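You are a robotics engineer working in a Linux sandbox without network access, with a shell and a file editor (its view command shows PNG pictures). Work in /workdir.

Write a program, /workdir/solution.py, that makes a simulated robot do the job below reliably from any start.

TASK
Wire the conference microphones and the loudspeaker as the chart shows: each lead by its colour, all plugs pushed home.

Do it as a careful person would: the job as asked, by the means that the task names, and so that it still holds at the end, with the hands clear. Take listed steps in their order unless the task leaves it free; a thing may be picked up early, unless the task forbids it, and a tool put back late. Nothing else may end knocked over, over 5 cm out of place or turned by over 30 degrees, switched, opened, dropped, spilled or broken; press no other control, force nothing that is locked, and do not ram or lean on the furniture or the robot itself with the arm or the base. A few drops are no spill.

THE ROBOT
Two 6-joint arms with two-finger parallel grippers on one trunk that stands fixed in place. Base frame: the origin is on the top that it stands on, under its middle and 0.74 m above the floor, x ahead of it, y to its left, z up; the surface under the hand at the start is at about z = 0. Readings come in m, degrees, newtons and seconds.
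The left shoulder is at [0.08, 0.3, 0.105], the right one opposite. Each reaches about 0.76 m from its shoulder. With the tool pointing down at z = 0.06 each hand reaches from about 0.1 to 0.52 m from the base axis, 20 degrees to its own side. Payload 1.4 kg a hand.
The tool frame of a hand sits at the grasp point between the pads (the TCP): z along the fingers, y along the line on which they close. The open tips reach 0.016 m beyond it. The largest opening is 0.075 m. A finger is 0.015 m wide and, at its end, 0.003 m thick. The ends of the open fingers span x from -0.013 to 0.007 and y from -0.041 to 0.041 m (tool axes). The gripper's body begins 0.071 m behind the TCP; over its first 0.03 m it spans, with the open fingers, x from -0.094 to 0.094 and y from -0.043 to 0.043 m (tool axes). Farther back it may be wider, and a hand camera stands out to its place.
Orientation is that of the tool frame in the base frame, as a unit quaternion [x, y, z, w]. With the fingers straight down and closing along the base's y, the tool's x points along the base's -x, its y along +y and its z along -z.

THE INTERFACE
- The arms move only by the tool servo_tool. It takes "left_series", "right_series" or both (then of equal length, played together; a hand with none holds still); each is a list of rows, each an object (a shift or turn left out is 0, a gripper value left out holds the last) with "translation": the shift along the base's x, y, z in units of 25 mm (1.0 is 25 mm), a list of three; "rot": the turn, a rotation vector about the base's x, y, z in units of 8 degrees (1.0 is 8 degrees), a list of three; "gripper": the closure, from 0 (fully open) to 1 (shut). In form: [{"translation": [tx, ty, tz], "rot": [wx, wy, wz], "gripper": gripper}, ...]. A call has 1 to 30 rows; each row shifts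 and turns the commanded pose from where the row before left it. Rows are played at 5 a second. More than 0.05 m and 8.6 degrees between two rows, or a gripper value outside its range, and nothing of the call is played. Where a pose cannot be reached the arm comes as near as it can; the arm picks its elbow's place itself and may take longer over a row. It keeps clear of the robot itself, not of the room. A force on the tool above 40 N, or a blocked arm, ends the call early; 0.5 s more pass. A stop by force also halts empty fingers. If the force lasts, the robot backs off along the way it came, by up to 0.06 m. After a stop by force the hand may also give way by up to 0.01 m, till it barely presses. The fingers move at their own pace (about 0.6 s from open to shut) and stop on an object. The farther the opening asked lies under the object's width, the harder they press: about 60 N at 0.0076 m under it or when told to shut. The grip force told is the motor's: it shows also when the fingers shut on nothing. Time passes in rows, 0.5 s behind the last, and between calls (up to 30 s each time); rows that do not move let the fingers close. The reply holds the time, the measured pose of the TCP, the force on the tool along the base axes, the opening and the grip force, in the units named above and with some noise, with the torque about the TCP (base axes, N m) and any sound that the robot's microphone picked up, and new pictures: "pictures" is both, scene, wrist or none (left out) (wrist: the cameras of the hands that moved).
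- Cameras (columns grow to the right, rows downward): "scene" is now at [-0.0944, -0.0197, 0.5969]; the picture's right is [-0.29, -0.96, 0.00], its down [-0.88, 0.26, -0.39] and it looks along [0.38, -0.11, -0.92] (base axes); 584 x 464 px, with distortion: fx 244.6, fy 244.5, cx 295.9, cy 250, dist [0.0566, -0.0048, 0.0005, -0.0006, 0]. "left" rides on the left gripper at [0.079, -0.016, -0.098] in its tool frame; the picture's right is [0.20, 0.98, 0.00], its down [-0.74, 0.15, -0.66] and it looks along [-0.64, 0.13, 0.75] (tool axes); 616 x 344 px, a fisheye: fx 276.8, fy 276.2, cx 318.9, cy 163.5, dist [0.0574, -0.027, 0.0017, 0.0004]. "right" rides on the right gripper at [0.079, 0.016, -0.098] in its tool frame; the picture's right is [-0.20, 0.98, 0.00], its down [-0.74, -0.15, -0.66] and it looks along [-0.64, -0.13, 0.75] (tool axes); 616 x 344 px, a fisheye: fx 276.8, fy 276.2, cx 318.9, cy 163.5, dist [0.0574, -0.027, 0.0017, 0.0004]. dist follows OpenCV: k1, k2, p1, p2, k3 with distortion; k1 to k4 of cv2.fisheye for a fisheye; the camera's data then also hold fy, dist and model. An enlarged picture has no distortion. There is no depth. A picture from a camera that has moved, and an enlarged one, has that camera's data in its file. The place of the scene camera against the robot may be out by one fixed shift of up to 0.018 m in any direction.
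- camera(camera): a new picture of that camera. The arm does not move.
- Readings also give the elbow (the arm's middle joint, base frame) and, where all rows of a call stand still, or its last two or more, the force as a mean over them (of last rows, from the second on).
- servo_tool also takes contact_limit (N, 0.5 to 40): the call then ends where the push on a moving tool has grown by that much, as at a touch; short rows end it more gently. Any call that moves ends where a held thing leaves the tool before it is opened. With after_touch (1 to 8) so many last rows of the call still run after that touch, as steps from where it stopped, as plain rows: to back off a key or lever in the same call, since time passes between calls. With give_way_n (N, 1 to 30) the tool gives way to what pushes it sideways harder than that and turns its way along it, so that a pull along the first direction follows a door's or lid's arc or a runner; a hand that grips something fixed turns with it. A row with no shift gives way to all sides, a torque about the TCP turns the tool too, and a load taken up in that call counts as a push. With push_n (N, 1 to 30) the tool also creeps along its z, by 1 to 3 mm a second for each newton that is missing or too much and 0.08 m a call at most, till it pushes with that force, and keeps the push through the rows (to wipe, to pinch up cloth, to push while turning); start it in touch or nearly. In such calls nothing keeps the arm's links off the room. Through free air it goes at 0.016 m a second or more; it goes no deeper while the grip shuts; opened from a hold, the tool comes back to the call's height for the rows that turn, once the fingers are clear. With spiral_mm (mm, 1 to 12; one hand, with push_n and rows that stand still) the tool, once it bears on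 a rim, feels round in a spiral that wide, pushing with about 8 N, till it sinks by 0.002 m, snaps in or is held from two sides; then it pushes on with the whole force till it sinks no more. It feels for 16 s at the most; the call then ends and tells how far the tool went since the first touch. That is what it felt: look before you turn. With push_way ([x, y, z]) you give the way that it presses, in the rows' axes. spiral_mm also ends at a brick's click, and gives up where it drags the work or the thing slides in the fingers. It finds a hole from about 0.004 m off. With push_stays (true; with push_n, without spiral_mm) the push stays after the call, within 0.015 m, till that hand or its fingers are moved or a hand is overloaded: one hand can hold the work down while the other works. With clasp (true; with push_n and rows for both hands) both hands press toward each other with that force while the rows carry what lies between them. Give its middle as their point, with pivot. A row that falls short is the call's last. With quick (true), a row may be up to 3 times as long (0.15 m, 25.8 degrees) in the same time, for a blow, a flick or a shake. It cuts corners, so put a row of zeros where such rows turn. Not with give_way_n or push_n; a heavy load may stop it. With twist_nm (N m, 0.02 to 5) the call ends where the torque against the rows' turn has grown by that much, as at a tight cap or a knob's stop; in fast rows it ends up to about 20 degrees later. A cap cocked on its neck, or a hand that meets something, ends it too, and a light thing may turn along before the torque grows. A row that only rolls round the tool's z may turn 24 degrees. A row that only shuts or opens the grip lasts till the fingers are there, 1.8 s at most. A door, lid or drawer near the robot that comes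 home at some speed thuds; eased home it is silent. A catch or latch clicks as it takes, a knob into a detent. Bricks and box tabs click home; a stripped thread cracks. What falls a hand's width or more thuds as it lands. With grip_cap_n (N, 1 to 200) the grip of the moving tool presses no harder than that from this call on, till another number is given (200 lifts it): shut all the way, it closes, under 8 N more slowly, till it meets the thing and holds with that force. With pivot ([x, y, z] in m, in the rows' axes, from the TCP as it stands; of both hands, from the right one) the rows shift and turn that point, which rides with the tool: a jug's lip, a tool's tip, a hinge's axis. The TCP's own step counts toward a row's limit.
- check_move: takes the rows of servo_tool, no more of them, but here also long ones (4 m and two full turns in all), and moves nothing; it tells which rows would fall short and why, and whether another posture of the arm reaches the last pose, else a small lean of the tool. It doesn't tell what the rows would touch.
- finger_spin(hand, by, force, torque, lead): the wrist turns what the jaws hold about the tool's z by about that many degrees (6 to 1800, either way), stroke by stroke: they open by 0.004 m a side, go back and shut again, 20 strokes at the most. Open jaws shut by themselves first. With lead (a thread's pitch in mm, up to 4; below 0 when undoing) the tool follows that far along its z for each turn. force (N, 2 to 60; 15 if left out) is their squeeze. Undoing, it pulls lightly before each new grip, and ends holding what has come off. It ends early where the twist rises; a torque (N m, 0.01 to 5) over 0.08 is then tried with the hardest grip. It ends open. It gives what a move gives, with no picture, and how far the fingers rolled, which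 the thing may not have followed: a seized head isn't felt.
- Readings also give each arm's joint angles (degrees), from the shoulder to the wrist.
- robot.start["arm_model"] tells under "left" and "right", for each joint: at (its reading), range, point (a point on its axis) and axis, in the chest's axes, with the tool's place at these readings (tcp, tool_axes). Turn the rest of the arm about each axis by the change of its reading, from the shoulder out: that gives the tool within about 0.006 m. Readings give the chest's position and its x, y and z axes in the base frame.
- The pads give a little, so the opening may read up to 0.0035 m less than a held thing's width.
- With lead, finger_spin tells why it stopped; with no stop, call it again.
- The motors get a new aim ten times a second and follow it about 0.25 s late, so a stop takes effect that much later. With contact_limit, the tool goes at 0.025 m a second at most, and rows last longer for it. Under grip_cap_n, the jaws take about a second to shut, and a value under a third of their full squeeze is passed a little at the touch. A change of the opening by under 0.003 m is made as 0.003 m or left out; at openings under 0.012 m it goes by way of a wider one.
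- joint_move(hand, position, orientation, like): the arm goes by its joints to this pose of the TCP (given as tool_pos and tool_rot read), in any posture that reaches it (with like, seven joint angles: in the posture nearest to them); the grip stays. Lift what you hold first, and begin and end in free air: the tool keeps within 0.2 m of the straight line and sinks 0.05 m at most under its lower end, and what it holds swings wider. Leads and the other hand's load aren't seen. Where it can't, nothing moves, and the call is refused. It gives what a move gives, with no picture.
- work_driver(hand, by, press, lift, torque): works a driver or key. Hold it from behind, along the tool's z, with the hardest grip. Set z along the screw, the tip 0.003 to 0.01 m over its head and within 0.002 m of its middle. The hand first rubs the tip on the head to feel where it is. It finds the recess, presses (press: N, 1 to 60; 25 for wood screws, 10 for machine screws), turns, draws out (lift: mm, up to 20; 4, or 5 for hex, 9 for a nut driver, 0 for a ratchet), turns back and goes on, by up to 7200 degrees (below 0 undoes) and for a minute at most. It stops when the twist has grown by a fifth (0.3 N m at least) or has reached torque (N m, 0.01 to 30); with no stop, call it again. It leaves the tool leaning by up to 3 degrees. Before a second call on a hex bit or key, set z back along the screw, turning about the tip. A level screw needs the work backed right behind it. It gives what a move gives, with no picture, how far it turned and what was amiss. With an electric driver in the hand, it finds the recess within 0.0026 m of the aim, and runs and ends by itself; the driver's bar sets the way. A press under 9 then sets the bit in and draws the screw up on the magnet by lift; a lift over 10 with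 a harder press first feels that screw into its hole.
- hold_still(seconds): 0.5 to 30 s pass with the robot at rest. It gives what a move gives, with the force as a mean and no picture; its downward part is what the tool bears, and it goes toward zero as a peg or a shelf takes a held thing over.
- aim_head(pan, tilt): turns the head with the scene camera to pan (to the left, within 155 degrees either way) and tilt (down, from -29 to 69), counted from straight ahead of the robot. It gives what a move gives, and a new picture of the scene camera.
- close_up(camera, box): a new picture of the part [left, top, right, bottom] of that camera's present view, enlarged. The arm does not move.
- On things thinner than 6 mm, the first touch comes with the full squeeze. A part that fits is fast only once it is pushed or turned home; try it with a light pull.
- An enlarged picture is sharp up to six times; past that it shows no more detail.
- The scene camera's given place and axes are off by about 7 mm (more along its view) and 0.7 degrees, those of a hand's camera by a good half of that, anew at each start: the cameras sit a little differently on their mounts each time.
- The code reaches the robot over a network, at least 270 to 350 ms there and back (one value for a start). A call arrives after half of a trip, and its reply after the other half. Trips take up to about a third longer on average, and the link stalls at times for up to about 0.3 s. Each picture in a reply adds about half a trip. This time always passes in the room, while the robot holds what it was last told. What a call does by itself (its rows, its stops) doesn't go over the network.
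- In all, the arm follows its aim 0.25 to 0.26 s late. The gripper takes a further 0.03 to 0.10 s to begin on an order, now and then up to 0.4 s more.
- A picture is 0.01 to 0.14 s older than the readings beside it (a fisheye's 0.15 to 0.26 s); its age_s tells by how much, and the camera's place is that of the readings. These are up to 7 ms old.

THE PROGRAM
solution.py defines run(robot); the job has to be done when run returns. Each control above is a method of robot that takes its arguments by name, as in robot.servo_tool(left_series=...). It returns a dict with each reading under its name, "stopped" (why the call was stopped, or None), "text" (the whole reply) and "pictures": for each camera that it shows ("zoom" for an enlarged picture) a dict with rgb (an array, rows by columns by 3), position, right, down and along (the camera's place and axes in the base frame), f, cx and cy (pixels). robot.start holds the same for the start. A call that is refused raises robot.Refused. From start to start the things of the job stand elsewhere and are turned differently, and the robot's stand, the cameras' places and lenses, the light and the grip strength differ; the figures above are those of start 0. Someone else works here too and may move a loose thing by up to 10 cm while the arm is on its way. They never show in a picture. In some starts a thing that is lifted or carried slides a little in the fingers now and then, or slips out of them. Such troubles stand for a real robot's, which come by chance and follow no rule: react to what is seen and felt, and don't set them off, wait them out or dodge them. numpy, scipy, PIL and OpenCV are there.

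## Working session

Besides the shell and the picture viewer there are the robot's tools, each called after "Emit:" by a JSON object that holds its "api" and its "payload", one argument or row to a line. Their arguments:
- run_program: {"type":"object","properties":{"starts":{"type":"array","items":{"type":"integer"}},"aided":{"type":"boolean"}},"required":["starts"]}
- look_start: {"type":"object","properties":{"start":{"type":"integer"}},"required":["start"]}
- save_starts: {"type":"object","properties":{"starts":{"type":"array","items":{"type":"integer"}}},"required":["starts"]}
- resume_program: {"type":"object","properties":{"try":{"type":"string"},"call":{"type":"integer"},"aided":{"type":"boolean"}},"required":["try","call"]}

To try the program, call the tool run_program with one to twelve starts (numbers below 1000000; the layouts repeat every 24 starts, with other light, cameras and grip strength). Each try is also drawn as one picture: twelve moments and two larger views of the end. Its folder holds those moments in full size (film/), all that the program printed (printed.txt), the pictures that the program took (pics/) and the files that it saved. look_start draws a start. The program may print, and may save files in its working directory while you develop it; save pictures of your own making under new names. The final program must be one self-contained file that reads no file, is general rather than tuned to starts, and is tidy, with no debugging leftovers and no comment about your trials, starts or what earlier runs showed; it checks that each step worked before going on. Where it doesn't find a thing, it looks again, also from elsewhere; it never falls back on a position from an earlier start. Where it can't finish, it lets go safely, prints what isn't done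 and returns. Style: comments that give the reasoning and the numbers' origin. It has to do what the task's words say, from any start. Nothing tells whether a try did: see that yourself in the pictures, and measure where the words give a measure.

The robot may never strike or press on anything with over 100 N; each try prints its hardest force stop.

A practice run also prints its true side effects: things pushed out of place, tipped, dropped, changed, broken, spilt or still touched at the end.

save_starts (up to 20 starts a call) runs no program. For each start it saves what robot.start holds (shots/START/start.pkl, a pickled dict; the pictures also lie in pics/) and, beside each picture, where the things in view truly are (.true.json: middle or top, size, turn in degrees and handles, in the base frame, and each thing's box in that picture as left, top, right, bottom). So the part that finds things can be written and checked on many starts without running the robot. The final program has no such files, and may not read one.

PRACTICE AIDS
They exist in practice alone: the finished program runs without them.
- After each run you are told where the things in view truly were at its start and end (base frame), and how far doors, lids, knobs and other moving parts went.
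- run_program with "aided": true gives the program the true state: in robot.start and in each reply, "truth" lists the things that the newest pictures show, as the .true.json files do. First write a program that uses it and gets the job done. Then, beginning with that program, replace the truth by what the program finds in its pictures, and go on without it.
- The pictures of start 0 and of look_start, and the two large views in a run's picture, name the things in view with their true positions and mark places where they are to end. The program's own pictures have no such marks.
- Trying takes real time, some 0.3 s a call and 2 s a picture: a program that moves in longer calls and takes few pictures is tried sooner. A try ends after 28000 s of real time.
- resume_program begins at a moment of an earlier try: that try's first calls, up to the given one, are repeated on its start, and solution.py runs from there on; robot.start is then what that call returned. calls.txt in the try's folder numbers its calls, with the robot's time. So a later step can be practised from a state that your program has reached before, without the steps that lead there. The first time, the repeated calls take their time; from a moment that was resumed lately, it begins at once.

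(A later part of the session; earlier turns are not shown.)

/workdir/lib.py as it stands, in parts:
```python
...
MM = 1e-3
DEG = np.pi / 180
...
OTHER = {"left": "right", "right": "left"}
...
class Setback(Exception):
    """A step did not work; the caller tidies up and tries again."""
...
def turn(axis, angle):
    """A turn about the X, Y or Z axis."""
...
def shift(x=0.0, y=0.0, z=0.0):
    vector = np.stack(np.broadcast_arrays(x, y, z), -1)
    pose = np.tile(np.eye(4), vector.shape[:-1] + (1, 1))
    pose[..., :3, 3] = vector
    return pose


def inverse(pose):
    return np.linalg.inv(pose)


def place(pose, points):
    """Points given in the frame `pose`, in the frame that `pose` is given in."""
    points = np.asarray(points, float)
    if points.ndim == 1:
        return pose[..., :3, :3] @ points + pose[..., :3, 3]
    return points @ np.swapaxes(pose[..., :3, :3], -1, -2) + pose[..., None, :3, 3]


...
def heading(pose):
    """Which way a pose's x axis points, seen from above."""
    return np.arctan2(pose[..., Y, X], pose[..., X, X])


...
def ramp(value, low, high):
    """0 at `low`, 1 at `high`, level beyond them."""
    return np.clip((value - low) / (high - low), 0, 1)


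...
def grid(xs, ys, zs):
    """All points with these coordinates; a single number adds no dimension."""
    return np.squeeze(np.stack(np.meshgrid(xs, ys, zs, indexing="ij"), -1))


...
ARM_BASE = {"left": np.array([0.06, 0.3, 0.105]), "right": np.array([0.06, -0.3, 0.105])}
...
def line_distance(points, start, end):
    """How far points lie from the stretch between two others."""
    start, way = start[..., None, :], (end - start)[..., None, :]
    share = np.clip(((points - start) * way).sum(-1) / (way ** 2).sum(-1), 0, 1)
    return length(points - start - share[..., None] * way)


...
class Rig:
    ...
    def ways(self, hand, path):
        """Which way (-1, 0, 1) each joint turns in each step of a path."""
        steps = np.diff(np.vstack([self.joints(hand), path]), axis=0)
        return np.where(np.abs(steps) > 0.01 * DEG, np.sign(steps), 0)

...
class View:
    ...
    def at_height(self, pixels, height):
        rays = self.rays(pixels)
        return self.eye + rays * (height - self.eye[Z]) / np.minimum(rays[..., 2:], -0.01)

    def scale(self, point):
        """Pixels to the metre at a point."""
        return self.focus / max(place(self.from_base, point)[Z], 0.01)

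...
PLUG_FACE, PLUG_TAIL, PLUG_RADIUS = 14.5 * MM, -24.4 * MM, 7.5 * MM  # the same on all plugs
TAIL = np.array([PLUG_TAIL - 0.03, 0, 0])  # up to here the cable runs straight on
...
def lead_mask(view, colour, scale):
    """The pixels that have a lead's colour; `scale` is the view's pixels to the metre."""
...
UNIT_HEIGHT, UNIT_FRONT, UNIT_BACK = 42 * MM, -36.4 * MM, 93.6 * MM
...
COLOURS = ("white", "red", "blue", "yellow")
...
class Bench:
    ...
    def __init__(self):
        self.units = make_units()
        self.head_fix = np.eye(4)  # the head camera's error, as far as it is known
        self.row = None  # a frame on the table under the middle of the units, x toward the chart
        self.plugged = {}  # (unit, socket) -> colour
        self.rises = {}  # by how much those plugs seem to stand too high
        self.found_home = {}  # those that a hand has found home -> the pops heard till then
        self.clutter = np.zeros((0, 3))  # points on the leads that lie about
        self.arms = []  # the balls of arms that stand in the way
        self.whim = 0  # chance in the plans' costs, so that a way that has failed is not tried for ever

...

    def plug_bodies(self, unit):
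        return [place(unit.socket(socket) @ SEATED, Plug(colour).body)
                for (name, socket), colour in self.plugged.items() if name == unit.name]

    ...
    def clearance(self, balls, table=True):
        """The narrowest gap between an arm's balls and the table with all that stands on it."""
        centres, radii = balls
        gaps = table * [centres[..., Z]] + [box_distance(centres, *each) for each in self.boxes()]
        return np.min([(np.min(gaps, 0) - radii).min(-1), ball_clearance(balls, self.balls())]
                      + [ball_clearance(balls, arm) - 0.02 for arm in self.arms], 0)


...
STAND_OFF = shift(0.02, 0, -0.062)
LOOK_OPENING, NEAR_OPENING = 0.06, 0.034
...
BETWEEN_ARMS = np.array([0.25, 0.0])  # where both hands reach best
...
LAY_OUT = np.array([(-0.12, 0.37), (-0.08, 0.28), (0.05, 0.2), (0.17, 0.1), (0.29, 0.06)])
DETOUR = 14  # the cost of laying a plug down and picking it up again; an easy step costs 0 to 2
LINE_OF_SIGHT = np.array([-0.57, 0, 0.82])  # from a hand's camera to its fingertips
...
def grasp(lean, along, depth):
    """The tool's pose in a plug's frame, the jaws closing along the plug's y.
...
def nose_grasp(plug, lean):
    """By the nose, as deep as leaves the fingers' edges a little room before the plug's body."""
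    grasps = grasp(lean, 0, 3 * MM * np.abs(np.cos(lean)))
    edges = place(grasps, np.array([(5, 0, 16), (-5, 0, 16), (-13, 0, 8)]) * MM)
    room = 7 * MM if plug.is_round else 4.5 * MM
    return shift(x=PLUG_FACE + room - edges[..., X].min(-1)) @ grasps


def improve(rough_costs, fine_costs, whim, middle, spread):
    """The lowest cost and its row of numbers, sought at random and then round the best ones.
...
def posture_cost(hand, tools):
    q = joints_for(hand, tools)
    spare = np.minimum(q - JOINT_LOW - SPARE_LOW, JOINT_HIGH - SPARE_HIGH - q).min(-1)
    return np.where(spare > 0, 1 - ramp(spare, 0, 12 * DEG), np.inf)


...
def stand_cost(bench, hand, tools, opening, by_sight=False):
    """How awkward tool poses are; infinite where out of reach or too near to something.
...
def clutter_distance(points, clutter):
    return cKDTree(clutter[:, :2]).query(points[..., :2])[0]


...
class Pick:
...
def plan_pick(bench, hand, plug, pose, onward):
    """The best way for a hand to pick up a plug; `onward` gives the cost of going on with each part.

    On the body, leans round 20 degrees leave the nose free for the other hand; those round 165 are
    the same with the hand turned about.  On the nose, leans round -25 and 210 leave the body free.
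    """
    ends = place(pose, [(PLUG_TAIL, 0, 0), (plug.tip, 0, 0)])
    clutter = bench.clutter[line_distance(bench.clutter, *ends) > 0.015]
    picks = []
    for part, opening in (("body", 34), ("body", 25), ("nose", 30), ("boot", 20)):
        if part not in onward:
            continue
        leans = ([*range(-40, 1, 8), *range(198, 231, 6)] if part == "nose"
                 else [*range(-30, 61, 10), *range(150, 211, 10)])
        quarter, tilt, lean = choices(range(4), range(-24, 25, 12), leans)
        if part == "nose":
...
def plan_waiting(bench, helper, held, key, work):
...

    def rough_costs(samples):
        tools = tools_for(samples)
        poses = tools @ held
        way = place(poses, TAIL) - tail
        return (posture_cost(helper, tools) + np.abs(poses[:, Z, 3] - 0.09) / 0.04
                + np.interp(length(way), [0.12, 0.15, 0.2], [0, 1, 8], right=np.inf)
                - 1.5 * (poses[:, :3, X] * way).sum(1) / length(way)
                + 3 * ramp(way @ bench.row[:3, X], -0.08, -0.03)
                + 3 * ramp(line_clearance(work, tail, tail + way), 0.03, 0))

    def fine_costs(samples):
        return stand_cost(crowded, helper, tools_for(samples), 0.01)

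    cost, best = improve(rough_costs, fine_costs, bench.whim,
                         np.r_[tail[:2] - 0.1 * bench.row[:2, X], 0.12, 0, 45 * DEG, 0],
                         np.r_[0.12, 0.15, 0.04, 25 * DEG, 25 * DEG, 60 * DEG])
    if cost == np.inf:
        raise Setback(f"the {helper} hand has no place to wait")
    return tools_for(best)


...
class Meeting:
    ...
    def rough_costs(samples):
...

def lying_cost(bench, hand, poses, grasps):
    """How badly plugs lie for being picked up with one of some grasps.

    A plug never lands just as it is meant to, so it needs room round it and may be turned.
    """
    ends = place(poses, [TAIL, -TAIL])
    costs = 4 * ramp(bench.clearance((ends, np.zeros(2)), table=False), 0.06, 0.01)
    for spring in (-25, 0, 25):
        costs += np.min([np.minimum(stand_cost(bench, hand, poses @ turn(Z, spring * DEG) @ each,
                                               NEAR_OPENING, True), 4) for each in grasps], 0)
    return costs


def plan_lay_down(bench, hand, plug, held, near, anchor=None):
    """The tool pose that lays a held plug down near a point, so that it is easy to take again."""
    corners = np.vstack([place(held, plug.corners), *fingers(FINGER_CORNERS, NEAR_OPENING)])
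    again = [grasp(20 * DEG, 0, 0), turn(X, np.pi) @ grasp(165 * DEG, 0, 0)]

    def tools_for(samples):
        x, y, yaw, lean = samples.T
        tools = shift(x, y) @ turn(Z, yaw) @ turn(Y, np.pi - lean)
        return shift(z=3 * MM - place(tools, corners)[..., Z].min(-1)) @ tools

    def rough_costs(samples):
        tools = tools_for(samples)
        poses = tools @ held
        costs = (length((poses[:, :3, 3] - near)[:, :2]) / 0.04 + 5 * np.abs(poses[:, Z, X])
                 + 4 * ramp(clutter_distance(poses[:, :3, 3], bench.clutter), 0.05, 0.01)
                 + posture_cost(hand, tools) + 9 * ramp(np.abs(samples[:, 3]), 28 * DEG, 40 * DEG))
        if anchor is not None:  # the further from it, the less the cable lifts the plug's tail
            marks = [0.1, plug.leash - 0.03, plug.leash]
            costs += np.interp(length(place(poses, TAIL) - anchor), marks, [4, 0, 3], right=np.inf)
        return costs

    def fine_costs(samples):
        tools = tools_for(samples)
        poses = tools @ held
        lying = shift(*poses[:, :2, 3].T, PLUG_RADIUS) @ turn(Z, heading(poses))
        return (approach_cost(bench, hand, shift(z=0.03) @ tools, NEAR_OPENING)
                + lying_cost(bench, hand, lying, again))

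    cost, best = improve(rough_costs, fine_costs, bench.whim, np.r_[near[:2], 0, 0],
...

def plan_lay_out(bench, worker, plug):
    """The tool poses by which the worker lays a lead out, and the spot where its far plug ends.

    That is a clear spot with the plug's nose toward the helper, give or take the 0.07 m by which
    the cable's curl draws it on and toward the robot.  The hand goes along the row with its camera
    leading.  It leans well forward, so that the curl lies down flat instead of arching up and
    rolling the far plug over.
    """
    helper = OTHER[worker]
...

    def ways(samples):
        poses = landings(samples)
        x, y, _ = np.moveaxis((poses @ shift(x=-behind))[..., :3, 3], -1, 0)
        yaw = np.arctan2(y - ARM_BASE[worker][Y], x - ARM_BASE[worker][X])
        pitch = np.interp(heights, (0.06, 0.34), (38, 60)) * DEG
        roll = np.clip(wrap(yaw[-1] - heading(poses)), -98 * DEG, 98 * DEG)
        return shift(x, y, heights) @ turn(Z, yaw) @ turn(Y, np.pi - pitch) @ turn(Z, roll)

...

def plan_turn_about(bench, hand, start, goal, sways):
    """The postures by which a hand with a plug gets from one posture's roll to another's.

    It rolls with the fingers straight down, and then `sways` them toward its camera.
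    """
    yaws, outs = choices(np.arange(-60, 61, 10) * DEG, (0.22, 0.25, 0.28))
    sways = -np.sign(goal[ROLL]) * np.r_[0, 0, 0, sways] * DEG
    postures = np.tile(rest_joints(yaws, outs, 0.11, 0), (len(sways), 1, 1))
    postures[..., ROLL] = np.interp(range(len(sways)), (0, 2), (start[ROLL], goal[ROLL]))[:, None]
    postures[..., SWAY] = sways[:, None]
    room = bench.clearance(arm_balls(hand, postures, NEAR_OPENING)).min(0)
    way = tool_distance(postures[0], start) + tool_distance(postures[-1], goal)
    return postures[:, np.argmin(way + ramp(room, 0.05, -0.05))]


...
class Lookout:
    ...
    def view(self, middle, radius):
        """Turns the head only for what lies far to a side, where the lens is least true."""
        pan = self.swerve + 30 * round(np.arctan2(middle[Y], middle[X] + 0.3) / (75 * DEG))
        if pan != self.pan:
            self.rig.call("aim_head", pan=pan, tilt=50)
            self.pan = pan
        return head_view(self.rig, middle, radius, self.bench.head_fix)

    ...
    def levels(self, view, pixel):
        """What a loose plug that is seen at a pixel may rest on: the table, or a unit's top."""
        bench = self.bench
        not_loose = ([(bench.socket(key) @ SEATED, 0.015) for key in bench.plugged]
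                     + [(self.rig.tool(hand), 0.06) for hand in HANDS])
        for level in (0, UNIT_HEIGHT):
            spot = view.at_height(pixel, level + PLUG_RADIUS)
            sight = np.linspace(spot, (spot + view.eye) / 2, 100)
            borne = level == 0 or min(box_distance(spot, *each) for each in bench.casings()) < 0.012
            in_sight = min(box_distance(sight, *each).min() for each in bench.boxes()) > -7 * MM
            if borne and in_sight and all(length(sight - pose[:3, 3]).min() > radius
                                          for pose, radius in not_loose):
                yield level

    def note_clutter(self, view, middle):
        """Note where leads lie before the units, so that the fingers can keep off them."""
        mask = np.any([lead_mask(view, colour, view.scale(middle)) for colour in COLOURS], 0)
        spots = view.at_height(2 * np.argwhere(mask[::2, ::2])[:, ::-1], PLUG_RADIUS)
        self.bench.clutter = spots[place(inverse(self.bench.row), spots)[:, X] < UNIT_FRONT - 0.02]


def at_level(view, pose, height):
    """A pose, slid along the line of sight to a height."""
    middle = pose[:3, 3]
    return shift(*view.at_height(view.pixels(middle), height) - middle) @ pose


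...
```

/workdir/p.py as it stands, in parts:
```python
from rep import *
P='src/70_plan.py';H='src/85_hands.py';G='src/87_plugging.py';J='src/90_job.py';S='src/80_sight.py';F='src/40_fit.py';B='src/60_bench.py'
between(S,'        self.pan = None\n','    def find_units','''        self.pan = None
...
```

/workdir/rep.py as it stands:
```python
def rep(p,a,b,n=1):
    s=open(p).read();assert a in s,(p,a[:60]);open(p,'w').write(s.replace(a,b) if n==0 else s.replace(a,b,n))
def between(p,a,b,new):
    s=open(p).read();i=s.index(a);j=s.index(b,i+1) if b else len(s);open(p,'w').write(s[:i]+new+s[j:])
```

View /workdir/v/a.png

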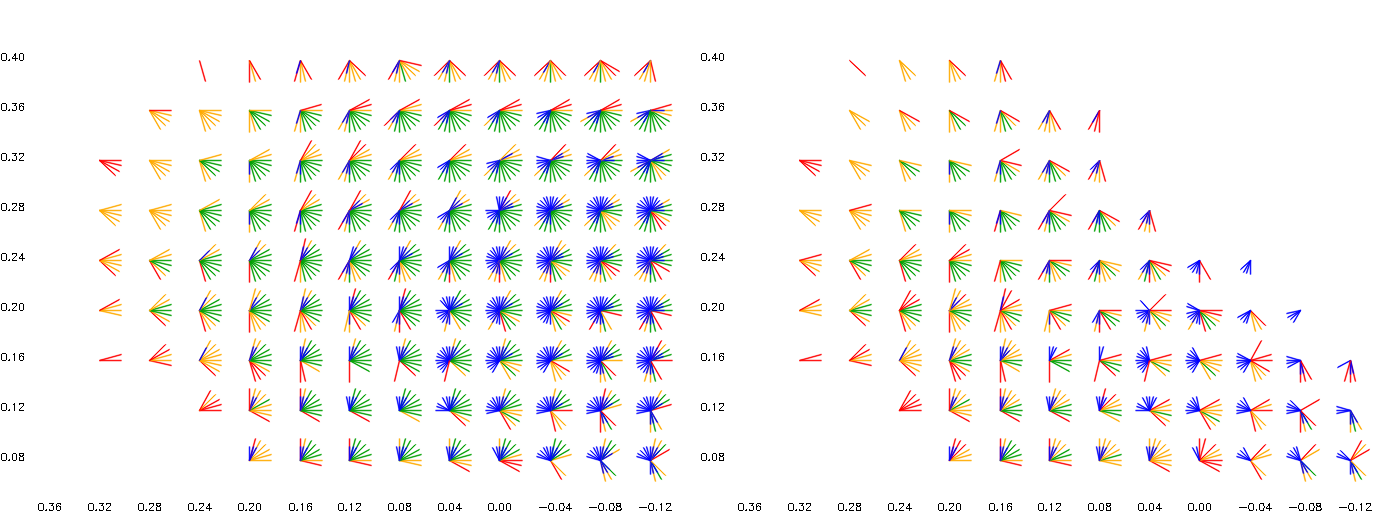

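```bash
cd /workdir && cp lib.py lib_old.py && python - <<'E'
from rep import *
p='src/70_plan.py'
rep(p,'''DETOUR = 14 ''','''# Where the cable's curl is apt to leave that plug instead: so many mm further on, so many toward
# the robot, and turned toward it by so many degrees.
CURLS = np.array([(30, 45, 8), (-15, -15, -5), (-40, 50, 30), (-20, 115, 45), (-75, 30, 22)])
DETOUR = 14 ''')
between(p,'def lying_cost(','def plan_lay_down(','''def lying_cost(bench, hand, poses, grasps):
    """How badly plugs lie for being picked up with one of some grasps."""
    ends = place(poses, [TAIL, -TAIL])
    costs = [stand_cost(bench, hand, poses @ each, NEAR_OPENING, True)
             + posture_cost(hand, poses @ each @ STAND_OFF) for each in grasps]
    return (4 * ramp(bench.clearance((ends, np.zeros(2)), table=False), 0.06, 0.01)
            + 2 * np.minimum(np.min(costs, 0), 6))


''')
rep(p,'''                + lying_cost(bench, hand, lying, again))
''','''                + np.mean([lying_cost(bench, hand, lying @ turn(Z, spring * DEG), again)
                           for spring in (-25, 0, 25)], 0))  # it never lands just as it is meant to
''')
rep(p,"clutter_distance(poses[:, :3, 3], bench.clutter)","clutter_distance(poses[:, :3, 3], others)")
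rep(p,'''    again = [grasp(20 * DEG, 0, 0), turn(X, np.pi) @ grasp(165 * DEG, 0, 0)]
''','''    again = [grasp(20 * DEG, 0, 0), turn(X, np.pi) @ grasp(165 * DEG, 0, 0)]
    others = bench.clutter(but=plug.colour)
''')
rep(p,"clutter = bench.clutter[line_distance(bench.clutter, *ends) > 0.015]","clutter = bench.clutter()[line_distance(bench.clutter(), *ends) > 0.015]")
between(p,'def plan_lay_out(','    def ways(samples):','''def plan_lay_out(bench, worker, plug, curl):
    """The tool poses by which the worker lays a lead out, and the pose that its far plug is meant
    to land in: on a clear spot, with the nose toward the helper.

    The hand goes across with its camera leading.  It leans well forward, so that the cable's curl
    lies down flat instead of arching up and rolling the far plug over.  While the grip stays, that
    plug ends up off its landing pose by much the same `curl` each time, once this is known.
    """
    helper, others = OTHER[worker], bench.clutter(but=plug.colour)
    grasps = [turn(X, np.pi) @ nose_grasp(plug, 210 * DEG)]
    behind, heights = LAY_OUT.T[..., None]
    side = np.sign(ARM_BASE[helper][Y])
    x, y, yaw = CURLS.T if curl is None else 0.5 * (CURLS - CURLS.mean(0)).T
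    curls = shift(x * MM, side * y * MM) @ turn(Z, side * yaw * DEG)
    if curl is not None:
        curls = shift(*curl[:2, 3]) @ curls @ turn(Z, heading(curl))
        grasps.append(nose_grasp(plug, -25 * DEG))

    def landings(samples):
        x, y, yaw = np.transpose(samples)
        return shift(x, y, PLUG_RADIUS) @ turn(Z, side * 90 * DEG + heading(bench.row) / 2 + yaw)

''')
between(p,'''    def rough_costs(samples):
        track = place''','def plan_turn_about(','''    def rough_costs(samples):
        lying = place(landings(samples) @ curls[:, None], [TAIL / 2, (plug.tip, 0, 0)])
        cable = place(inverse(bench.row) @ landings(samples), grid([0.04, -0.24], 0, 0))
        return (posture_cost(worker, ways(samples)).mean(0) + np.abs(samples[:, 2]) / (20 * DEG)
                + 3 * ramp(clutter_distance(lying, others), 0.04, 0.01).mean((0, 2))
                + 8 * ramp(UNIT_FRONT - cable[..., X].max(1), 0.14, 0.02))

    def fine_costs(samples):
        return (sum(stand_cost(bench, worker, tools, 2 * PLUG_RADIUS) for tools in ways(samples))
                + np.mean([lying_cost(bench, helper, landings(samples) @ each, grasps)
                           for each in curls], 0))

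    cost, best = improve(rough_costs, fine_costs, bench.whim, np.r_[BETWEEN_ARMS, 0],
                         np.r_[0.05, 0.11, 18 * DEG])
    if cost == np.inf:
        raise Setback("there is no place to lay the lead out")
    return ways([best])[:, 0], landings(best)


''')
p='src/60_bench.py'
rep(p,'''        self.clutter = np.zeros((0, 3))  # points on the leads that lie about
''','''        self.leads = dict.fromkeys(COLOURS, np.zeros((0, 3)))  # points on them where they lie about
''')
rep(p,'''    def plug_bodies(self, unit):''','''    def clutter(self, but=None):
        return np.vstack([spots for colour, spots in self.leads.items() if colour != but])

    def plug_bodies(self, unit):''')
p='src/80_sight.py'
between(p,'        mask = np.any([lead_mask','\n\ndef at_level','''        bench = self.bench
        for colour in COLOURS:
            mask = lead_mask(view, colour, view.scale(middle))
            spots = view.at_height(2 * np.argwhere(mask[::2, ::2])[:, ::-1], PLUG_RADIUS)
            bench.leads[colour] = spots[place(inverse(bench.row), spots)[:, X] < UNIT_FRONT - 0.02]
''')
E
./build.sh; cat src/30_view.py src/40_fit.py; grep -n "def viewof" -A8 dev.py; grep -n "def locates" -A12 dev.py
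```

```text
# ------------------------------------------------------------------------------------------------
# Pictures
# ------------------------------------------------------------------------------------------------

class View:
    """A picture with its camera's pose (x right, y down, z ahead), corrected by `fix`."""

    def __init__(self, picture, fix=np.eye(4)):
        self.rgb = np.asarray(picture["rgb"], np.float32)
        self.focus = picture["f"]
        self.centre = np.array([picture["cx"], picture["cy"]])
        self.size = np.array(self.rgb.shape[1::-1])
        self.bulge = np.ravel(picture.get("dist", (0, 0)))[:2]
        pose = shift(*picture["position"])
        pose[:3, :3] = np.column_stack([picture[axis] for axis in ("right", "down", "along")])
        self.pose = fix @ pose
        self.eye = self.pose[:3, 3]
        self.from_base = inverse(self.pose)

    def pixels(self, points):
        local = place(self.from_base, points)
        flat = local[..., :2] / np.maximum(local[..., 2:], 0.01)
        square = np.minimum((flat ** 2).sum(-1, keepdims=True), 4)
        return self.centre + self.focus * flat * np.polyval([*self.bulge[::-1], 1], square)

    def rays(self, pixels):
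        flat = (np.asarray(pixels) - self.centre) / self.focus
        rays = np.concatenate([flat, np.ones_like(flat[..., :1])], -1) @ self.pose[:3, :3].T
        return rays / length(rays)[..., None]

    def at_height(self, pixels, height):
        rays = self.rays(pixels)
        return self.eye + rays * (height - self.eye[Z]) / np.minimum(rays[..., 2:], -0.01)

    def scale(self, point):
        """Pixels to the metre at a point."""
        return self.focus / max(place(self.from_base, point)[Z], 0.01)

    def shows(self, pixels, border=2):
        return ((pixels >= border) & (pixels < self.size - border)).all(-1)


def sample(image, pixels):
    """An image's values at any array of pixel positions."""
    grid = np.asarray(pixels, np.float32).reshape(len(pixels), -1, 2)
    values = cv2.remap(image, grid, None, cv2.INTER_LINEAR, borderMode=cv2.BORDER_REPLICATE)
    return values.reshape(pixels.shape[:-1] + image.shape[2:])


def head_view(rig, point, radius, fix=np.eye(4)):
    """An enlarged picture of the head camera that shows `radius` metres round a point."""
    wide = View(rig.cameras["scene"], fix)
    half = np.clip(radius * wide.scale(point), 20, 0.45 * wide.size[Y])
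    middle = np.clip(wide.pixels(point), half, wide.size - half)
    box = np.r_[middle - half, middle + half].tolist()
    return View(rig.call("close_up", camera="scene", box=box)["pictures"]["zoom"], fix)


def hand_view(rig, hand, spread, rise=0.0):
    """An enlarged picture of a hand's camera, reaching `spread` radians to each side.

    The fingertips are about in its middle; `rise` shifts it toward where they point.
    """
    wide = View(rig.cameras[hand])
    half = min(spread * wide.focus, wide.size[Y] / 2 - 2)
    middle = np.clip(wide.centre - [0, rise * wide.focus], half, wide.size - half)
    box = np.r_[middle - half, middle + half].tolist()
    picture = rig.call("close_up", camera=hand, box=box)["pictures"]["zoom"]
    return View(picture, rig.tool(hand) @ rig.mount[hand] @ inverse(View(picture).pose))


FINGERTIP = np.array([[4.5, 1.7, 16.0]]) * MM  # the point of a finger that its camera sees foremost


def fingertip_pixels(view, backdrop):
    """The two fingertips, as what has come dark into the view since `backdrop`; right one first."""
    ratio = cv2.GaussianBlur((view.rgb.sum(2) + 9) / (backdrop.rgb.sum(2) + 9), (0, 0), 1.0)
    ratio /= np.median(ratio[:len(ratio) // 4])  # no finger comes here: it shows the exposure
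    labels, _ = ndimage.label(ndimage.binary_opening(ratio < 0.75, iterations=2))
    sizes = np.bincount(labels.ravel())[1:]
    tips = []
    for label in np.argsort(-sizes)[:2] + 1:
        rows, columns = np.nonzero(labels == label)
        width = np.sum(rows == rows.min() + 30)  # some 2.5 mm down, a tip is 2 to 3 mm wide
        if len(rows) > 5000 and rows.min() > 0 and 12 < width < 60:
            tips.append((columns[rows < rows.min() + 8].mean(), rows.min()))
    return np.array(sorted(tips, reverse=True)) if len(tips) == 2 else None


def fit_mount(sightings):
    """The hand camera's error that explains where the fingertips were seen at some openings."""
    def misfit(vector):
        unfix = inverse(from_vector(vector))
        pixels = [view.pixels(place(tool @ unfix, np.vstack(fingers(FINGERTIP, opening)))) - tips
                  for view, tool, opening, tips in sightings]
        # The robot's description puts the error at some 4 mm and 0.4 degrees.
        return np.r_[np.ravel(pixels), vector[:3] / (4 * MM), vector[3:] / (0.4 * DEG)]

    result = least_squares(misfit, np.zeros(6), x_scale=MM)
    return from_vector(result.x) if np.abs(result.fun).max() < 5 else None
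# ------------------------------------------------------------------------------------------------
# Finding a known shape's pose by laying its outline on the edges in a picture
# ------------------------------------------------------------------------------------------------

@dataclass
class Fit:
    pose: np.ndarray
    support: float  # the share of the visible outline that lies on a fitting edge; less if little shows

    def merit(self, guess):
        """Chance fits are many, so the further one is from the guess, the better it has to be."""
        return self.support - 2 * gap(self.pose, guess)[0]


def hidden(view, points, solids):
    """Which points lie behind one of some convex solids, each given by its corners."""
    result = np.zeros(len(points), bool)
    for corners in solids:
        faces = ConvexHull(corners).equations
        at_eye = faces[:, :3] @ view.eye + faces[:, 3]
        change = (points - view.eye) @ faces[:, :3].T
        crossing = -at_eye / np.where(change == 0, 1e-12, change)
        enters = np.where(change < 0, crossing, 0).max(1)
        leaves = np.where(change >= 0, crossing, 1).min(1)
        result |= enters < leaves
    return result


def within(pixels, corners):
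    """Which pixels lie inside a convex polygon."""
    across = (np.roll(corners, -1, axis=0) - corners)[:, ::-1] * [1, -1]
    sides = pixels @ across.T - (corners * across).sum(1)
    return (sides >= 0).all(1) | (sides <= 0).all(1)


def along_loop(view, pose, loop, spacing=0.8 * MM):
    """Evenly spaced points round a convex loop, and their outward directions in the picture."""
    loop = np.vstack([loop, loop[:1]])
    pixels = view.pixels(place(pose, loop))
    sides = np.diff(pixels, axis=0)
    ends = np.r_[0, np.cumsum(length(sides))]
    marks = np.arange(0.1, ends[-1], max(spacing * view.scale(pose[:3, 3]), 1.5))
    side = np.searchsorted(ends, marks) - 1
    normals = sides[side, ::-1] * [1, -1] / length(sides[side])[:, None]
    normals *= np.sign(((pixels[side] - pixels.mean(0)) * normals).sum())
    return np.column_stack([np.interp(marks, ends, column) for column in loop.T]), normals


def find_edges(view, shape, pixels, normals, painted, reach, side):
    """The best edge across each outline point, up to `reach` pixels off, and its worth (0 to 1).

    Where a shape is `painted`, its `contrast` rates whether the colours `side` pixels to each side
    suit it.  Bare metal mirrors the room, so there any edge will do.  So does paint that is seen at
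    a glancing angle, which is why an edge of the wrong colours still counts for something.
    """
    steps = np.arange(-reach - side - 1, reach + side + 2)
    across = pixels[:, None] + steps[:, None] * normals[:, None]
    along = normals[:, None, ::-1] * [1, -1]
    colours = np.mean([sample(view.rgb, across + k * along) for k in (-1.5, 0, 1.5)], 0)
    # The root gives edges in the shade their due; on that scale, grain has slopes under 1.5.
    slope = length(ndimage.gaussian_filter1d(20 * np.sqrt(colours + 5), 1.0, axis=1, order=1))
    colours = ndimage.gaussian_filter1d(colours, 0.8, axis=1)
    suits = shape.contrast(colours[:, :-2 * side], colours[:, 2 * side:])
    worth = np.where(painted[:, None], 0.3 + 0.7 * suits, 1)
    steps, slope = steps[side:-side], slope[:, side:-side]
    peaks = slope >= ndimage.maximum_filter1d(slope, 3, axis=1)
    merit = peaks * np.sqrt(slope) * worth * (1 - 0.4 * (steps / reach) ** 2)
    best, each = merit[:, 1:-1].argmax(1) + 1, np.arange(len(pixels))
    before, at, after = (slope[each, best + k] for k in (-1, 0, 1))
    fraction = np.clip((after - before) / np.maximum(4 * at - 2 * before - 2 * after, 0.1), -1, 1)
    return (pixels + (steps[best] + fraction)[:, None] * normals,
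            (worth * peaks)[each, best] * ramp(at, 1.5, 4))


def fit_outline(view, shape, guess, doubt, reach, covers=(), expected=None, axes=np.eye(4)):
    """Move a shape from `guess` until its outline lies on edges, sought up to `reach` metres off.

    `doubt` says how far (three shifts in mm and three turns in degrees, along `axes`) the pose may
    be from what is `expected`; it settles what the picture leaves open.  `covers` are solids that
    may hide parts of the outline.
    """
    expected = guess if expected is None else expected
    leeway = np.kron(np.eye(2), axes[:3, :3].T @ expected[:3, :3])
    leeway /= (np.array(doubt) * np.repeat([MM, DEG], 3))[:, None]
    prior = leeway.T @ leeway
    vector = to_vector(inverse(expected) @ guess)
    scale = view.scale(guess[:3, 3])
    close = max(1.0, 0.15 * MM * scale)  # in pixels: how well the shapes are known
    side = max(3, int(MM * scale))  # clear of an edge's blur and of its rounded rim
    for span in np.geomspace(max(reach * scale, 3 * close), 3 * close, 6):
        pose = expected @ from_vector(vector)
        points, normals, painted = shape.outline(view, pose)
        pixels = view.pixels(place(pose, points))
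        seen = view.shows(pixels) & ~hidden(view, place(pose, points), covers)
        if np.sum(seen & painted) < 20:
            return Fit(guess, 0.0)
        points, normals, painted = points[seen], normals[seen], painted[seen]
        edges, worth = find_edges(view, shape, pixels[seen], normals, painted, int(span), side)
        worth[~painted] *= worth[painted].mean()  # metal alone does not tell whose plug it is

        def misses(trial):
            pixels = view.pixels(place(expected @ from_vector(trial), points))
            return ((pixels - edges) * normals).sum(1)

        for _ in range(3):  # Gauss-Newton, with stray edges weighed down
            miss = misses(vector)
            slopes = np.column_stack([misses(vector + step) - miss for step in 1e-5 * np.eye(6)])
            slopes /= 1e-5
            scatter = span / 3
            weights = worth / (scatter ** 2 + miss ** 2) * (np.abs(miss) < span)
            vector = vector - np.linalg.solve((slopes.T * weights) @ slopes + prior,
                                              (slopes.T * weights) @ miss + prior @ vector)
    on_edge = worth / (1 + (misses(vector) / (1.5 * close)) ** 2)
    support = np.average(on_edge, weights=1 + painted) * ramp(seen.mean(), 0, 0.5)
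    return Fit(expected @ from_vector(vector), support)


def locate(view, shape, guesses, doubt, reach, covers=(), axes=np.eye(4)):
    """The best fit of a shape that is turned like one of the guesses and within `reach` of it.

    Each guess's outline is slid over the picture; the few places where the colours on its two
    sides suit best are then fitted.
    """
    step = 1.5 * MM
    scale = view.scale(guesses[0][:3, 3])
    soft = cv2.GaussianBlur(view.rgb, (0, 0), 0.3 * step * scale)
    steps = np.arange(-round(reach / step), round(reach / step) + 1) * step
    slides = grid(steps, steps, 0)
    starts = []
    for guess in guesses:
        points, normals, painted = shape.outline(view, guess)
        if painted.sum() < 20:
            continue
        points, normals = points[painted][::2], normals[painted][::2]
        pixels = view.pixels(place(guess, points)) + scale * slides[..., None, :2]
        inside, outside = (sample(soft, pixels + way * step * scale * normals) for way in (-1, 1))
        merit = (shape.contrast(inside, outside) * view.shows(pixels)).mean(-1)
        peaks = (merit == ndimage.maximum_filter(merit, 5)) & (merit > 0.1)
        starts += [(value, guess, slide) for value, slide in zip(merit[peaks], slides[peaks])]
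    tries = 5 + len(guesses) // 20
    fits = [fit_outline(view, shape, shift(*view.pose[:3, :3] @ slide) @ guess, doubt, 2 * step,
                        covers, guess, axes)
            for _, guess, slide in sorted(starts, key=lambda start: -start[0])[:tries]]
    fits.append(fit_outline(view, shape, guesses[0], doubt, 2 * step, covers, axes=axes))
    return max(fits, key=lambda fit: fit.merit(guesses[0]))


def guesses_round(view, pose, depths, swings=(0,)):
    """A pose, also nearer and further (mm), and swung about the line of sight (degrees)."""
    middle = pose[:3, 3]
    ray = (middle - view.eye) / length(middle - view.eye)
    return np.array([from_vector(np.r_[middle + ray * depth * MM, ray * swing * DEG])
                     @ shift(*-middle) @ pose for depth in depths for swing in swings])


# ------------------------------------------------------------------------------------------------
# The plugs.  A plug's frame sits in the middle of its body: x toward the nose, y across its wide
# face.  The sizes (mm) were measured in enlarged pictures and with the gripper.
# ------------------------------------------------------------------------------------------------

def block(back, front, width, height, rounding=0.0):
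    """The corners of a box with rounded edges, in metres."""
    half = np.array([front - back, width, height]) / 2
    bulge = np.array([v for v in itertools.product(range(3), repeat=3) if 2 in v], float)
    corner = np.unique(half - rounding + rounding * bulge / length(bulge)[:, None], axis=0)
    signs = np.array(list(itertools.product((-1, 1), repeat=3)))
    return ((signs[:, None] * corner).reshape(-1, 3) + [(front + back) / 2, 0, 0]) * MM


def turned_part(*rings):
    """The corners of a round part, from its (x, radius) pairs, in metres."""
    angles = np.linspace(0, 2 * np.pi, 24, endpoint=False)
    return np.array([(x, r * np.cos(a), r * np.sin(a)) for x, r in rings for a in angles]) * MM


def tint(rgb, colour):
    """How strongly a pixel has a colour, whatever the light's strength: about 1 on a lead.

    The grey room comes to 0.25 under the strongest colour casts, and a plug's face that is seen
    at a glancing angle fades to 0.5.
    """
    r, g, b = np.moveaxis(rgb / (rgb.sum(-1, keepdims=True) + 15), -1, 0)
    if colour == "red":
        return (r - g) / 0.48
    if colour == "blue":
        return (b - r) / 0.4
    if colour == "yellow":
        return (np.minimum(r, g) - b) / 0.33
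    return 1 - ramp(np.ptp([r, g, b], axis=0), 0.12, 0.2)


PLUG_FACE, PLUG_TAIL, PLUG_RADIUS = 14.5 * MM, -24.4 * MM, 7.5 * MM  # the same on all plugs
TAIL = np.array([PLUG_TAIL - 0.03, 0, 0])  # up to here the cable runs straight on
# How far apart a lead's two tails may be.  Of its cable's 0.325 m, that leaves some slack.
LEASH, KNOTTED_LEASH = 0.22, 0.18


class Plug:
    """The shape of a lead's plugs: a round jack on the white lead, flat ones on the others."""

    def __init__(self, colour):
        self.colour = colour
        self.leash = LEASH
        self.jaws = ()  # the fingers that hold it, as solids in its frame
        self.is_round = colour == "white"
        if self.is_round:
            self.body = turned_part((-14.5, 6.0), (-12.5, 7.5), (14.5, 7.5))
            self.nose = turned_part((14.5, 3.1), (42.2, 3.1), (43.7, 1.6))
        else:
            self.body = block(-14.5, 14.5, 17, 15, 2.15)
            self.nose = np.vstack([block(14.5, 25.3, 11.75, 8), block(25.3, 27.5, 11.15, 3.6)])
        self.boot = turned_part((-24.4, 3.2), (-14.5, 5.0))
        self.corners = np.vstack([self.body, self.boot, self.nose])
        self.tip = self.nose[:, X].max()
        self.alike = np.arange(0, 360, 10 if self.is_round else 180)  # rolls that change nothing

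    def turns(self, yaws, dips, rolls):
        """All combinations of some angles (degrees); a round plug looks the same at any roll."""
        yaw, dip, roll = choices(yaws, dips, [0] if self.is_round else rolls) * DEG
        return turn(Z, yaw) @ turn(Y, dip) @ turn(X, roll)

    def outline(self, view, pose):
        """Points on the outlines of body, boot and nose, their normals, and which are painted."""
        def in_sight(points, *solids):
            return ~hidden(view, place(pose, points), [place(pose, s) for s in (*self.jaws, *solids)])

        parts = [self.body, self.boot, self.nose]
        hulls = [cv2.convexHull(np.float32(view.pixels(place(pose, part))), returnPoints=False)
                 for part in parts]
        loops = [part[hull[:, 0]] for part, hull in zip(parts, hulls)]
        eye = place(inverse(pose), view.eye)
        nose_on = eye[X] > PLUG_FACE
        pieces = []
        for part, loop in zip(parts, loops):
            points, normals = along_loop(view, pose, loop)
            outside = view.pixels(place(pose, points)) + 2 * normals
            free = in_sight(points) & (points[:, X] > PLUG_TAIL + 0.1 * MM)  # the cable goes on there
            for other, other_loop in zip(parts, loops):
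                # Where two parts overlap, only the step between metal and paint shows.
                if other is not part and (part if nose_on else other) is not self.nose:
                    free &= ~within(outside, view.pixels(place(pose, other_loop)))
            pieces.append((points[free], normals[free], np.full(free.sum(), part is not self.nose)))
        if self.is_round and nose_on:  # a white face in the shade shows best against its own side
            points, normals = along_loop(view, pose, self.body[self.body[:, X] > 0])
            free = (np.sum(((eye - points) * points)[:, Y:], 1) > 0) & in_sight(points, self.nose)
            pieces.append((points[free], -normals[free], free[free]))
        return tuple(np.concatenate(piece) for piece in zip(*pieces))

    def contrast(self, inside, outside):
        own, beyond = tint(inside, self.colour), tint(outside, self.colour)
        if not self.is_round:
            return ramp(own, 0.25, 0.5) * (1 - ramp(beyond / np.maximum(own, 0.25), 0.35, 0.75))
        # White is told by being lighter than its background, though its shaded side may be darker.
        step = np.log((inside.sum(-1) + 9) / (outside.sum(-1) + 9))
        return own * np.max([1 - beyond, ramp(step, 0, 0.25), 0.5 * ramp(-step, 0, 0.15)], 0)


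def lead_mask(view, colour, scale):
    """The pixels that have a lead's colour; `scale` is the view's pixels to the metre."""
    rgb = cv2.GaussianBlur(view.rgb, (0, 0), 1.0)
    mask = tint(rgb, colour) > 0.5
    if colour == "white":  # a white lead is some 1.5 times as light as the table round it
        light = rgb.mean(-1).astype(np.uint8)
        mask &= light > 1.2 * cv2.medianBlur(light, min(int(0.04 * scale), 120) * 2 + 1)
    return mask


def plug_spots(view, colour, scale):
    """The pixels at the middles of patches of a lead's colour that are too thick for its cable.

    A plug may touch its cable or the other plug, so a patch's thickest parts count too, and so do
    the halves of one that is longer than a plug.
    """
    mask = ndimage.binary_closing(lead_mask(view, colour, scale),  # bridges glints on the edges
                                  iterations=int(1.5 * MM * scale) + 1)
    depth = ndimage.distance_transform_edt(mask) / scale
    spots = []
    for least in (4 * MM, 7 * MM):
        labels, count = ndimage.label(depth > least)
        for label in range(1, count + 1):
            pixels, weights = np.argwhere(labels == label)[:, ::-1], depth[labels == label] ** 2
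            offsets = (pixels - pixels.mean(0)) / scale
            along = offsets @ np.linalg.eigh(offsets.T @ offsets)[1][:, -1]
            for part in [..., along < 0, along > 0] if np.ptp(along) > 0.033 else [...]:
                spot = np.average(pixels[part], 0, weights[part])
                if (np.ptp(along) < 0.1 and weights[part].max() > (4.5 * MM) ** 2
                        and all(length(spot - other) > 4 * MM * scale for other in spots)):
                    spots.append(spot)
    return [spot for spot in spots if view.shows(spot, 0.025 * scale)]


def fit_loose_plug(view, plug, pixel, level):
    """The pose of a plug that is seen at a pixel and rests on a level.

    Mostly it lies flat.  A cable that rises from it lifts its tail, and a twisted one rolls it.
    """
    def best_fit(dips, rolls, doubt):
        poses = plug.turns(range(0, 360, 15), dips, rolls)
        heights = level - place(poses, plug.corners)[..., Z].min(1)
        poses[:, :3, 3] = view.at_height(pixel, heights[:, None])
        return locate(view, plug, poses, doubt, 4.5 * MM)

    flat = best_fit([0], [0], (20, 20, 1, 3, 3, 15))
    if not 0.3 < flat.support < (0.72 if plug.is_round else 0.88):  # white never fits as well
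        return flat
    return clearly_better(flat, best_fit((5, 25, 50, 80), (0, -30, 30), (20, 20, 1, 10, 10, 15)))


def clearly_better(likely, other):
    """Of two fits the likely one, unless the other is better by more than chance makes it."""
    return other if other.merit(likely.pose) > likely.support + 0.06 else likely


def seek_plug(view, plug, guess, covers, reach, enough):
    """A plug's pose close to a guess; the search widens until the support is `enough`."""
    doubt = (20, 20, 20, 5, 5, 5)
    guesses = guesses_round(view, guess, (0, -18, 18), (0, -10, 10))
    fit = locate(view, plug, guesses if reach > 0.02 else guesses[:1], doubt, reach, covers)
    if fit.support < (0.7 if reach > 0.02 else 0.5):
        guesses = guesses_round(view, guess, range(-40, 41, 20), (0, -15, 15))
        fit = clearly_better(fit, locate(view, plug, guesses, doubt, 1.7 * reach, covers))
    turns = plug.turns((0, -18, 18), (0, -10, 10, -22, 22, -40, 40), (0, -30, 30))
    for _ in range(3):
        if fit.support >= enough:
            break
        guesses = (guesses_round(view, fit.pose, (0, -18, 18))[:, None] @ turns).reshape(-1, 4, 4)
        turned = locate(view, plug, guesses, (20, 20, 20, 15, 15, 15), 0.009, covers)
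        if clearly_better(fit, turned) is fit:
            break
        fit = turned
    return fit
70:def viewof(e):
71-    import lib
72-    p=load(e['file']);return lib.View(p,e['cam']@np.linalg.inv(lib.View(p).pose))
73-def shapeof(e):
74-    import lib
75-    return lib.Plug(e['shape']) if e['shape'].islower() else lib.make_units()[e['shape']]
76-U6=np.repeat([1e-3,np.pi/180],3)
62:def locates(run):
63-    import lib
64-    d='/workdir/runs/'+run[:-1] if run.endswith('/') else glob.glob('/workdir/runs/'+run+'*')[0];f=None;out=[]
65-    for e in readlog(d):
66-        if e['name']=='close_up': f=e
67-        if e['name']=='locate' and 'file' in f:
68-            e['file']=f['file'];e['camera']=f['k']['camera'];e['call']=f;e['run']=d;out.append(e)
69-    return out
70-def viewof(e):
71-    import lib
72-    p=load(e['file']);return lib.View(p,e['cam']@np.linalg.inv(lib.View(p).pose))
73-def shapeof(e):
74-    import lib
```

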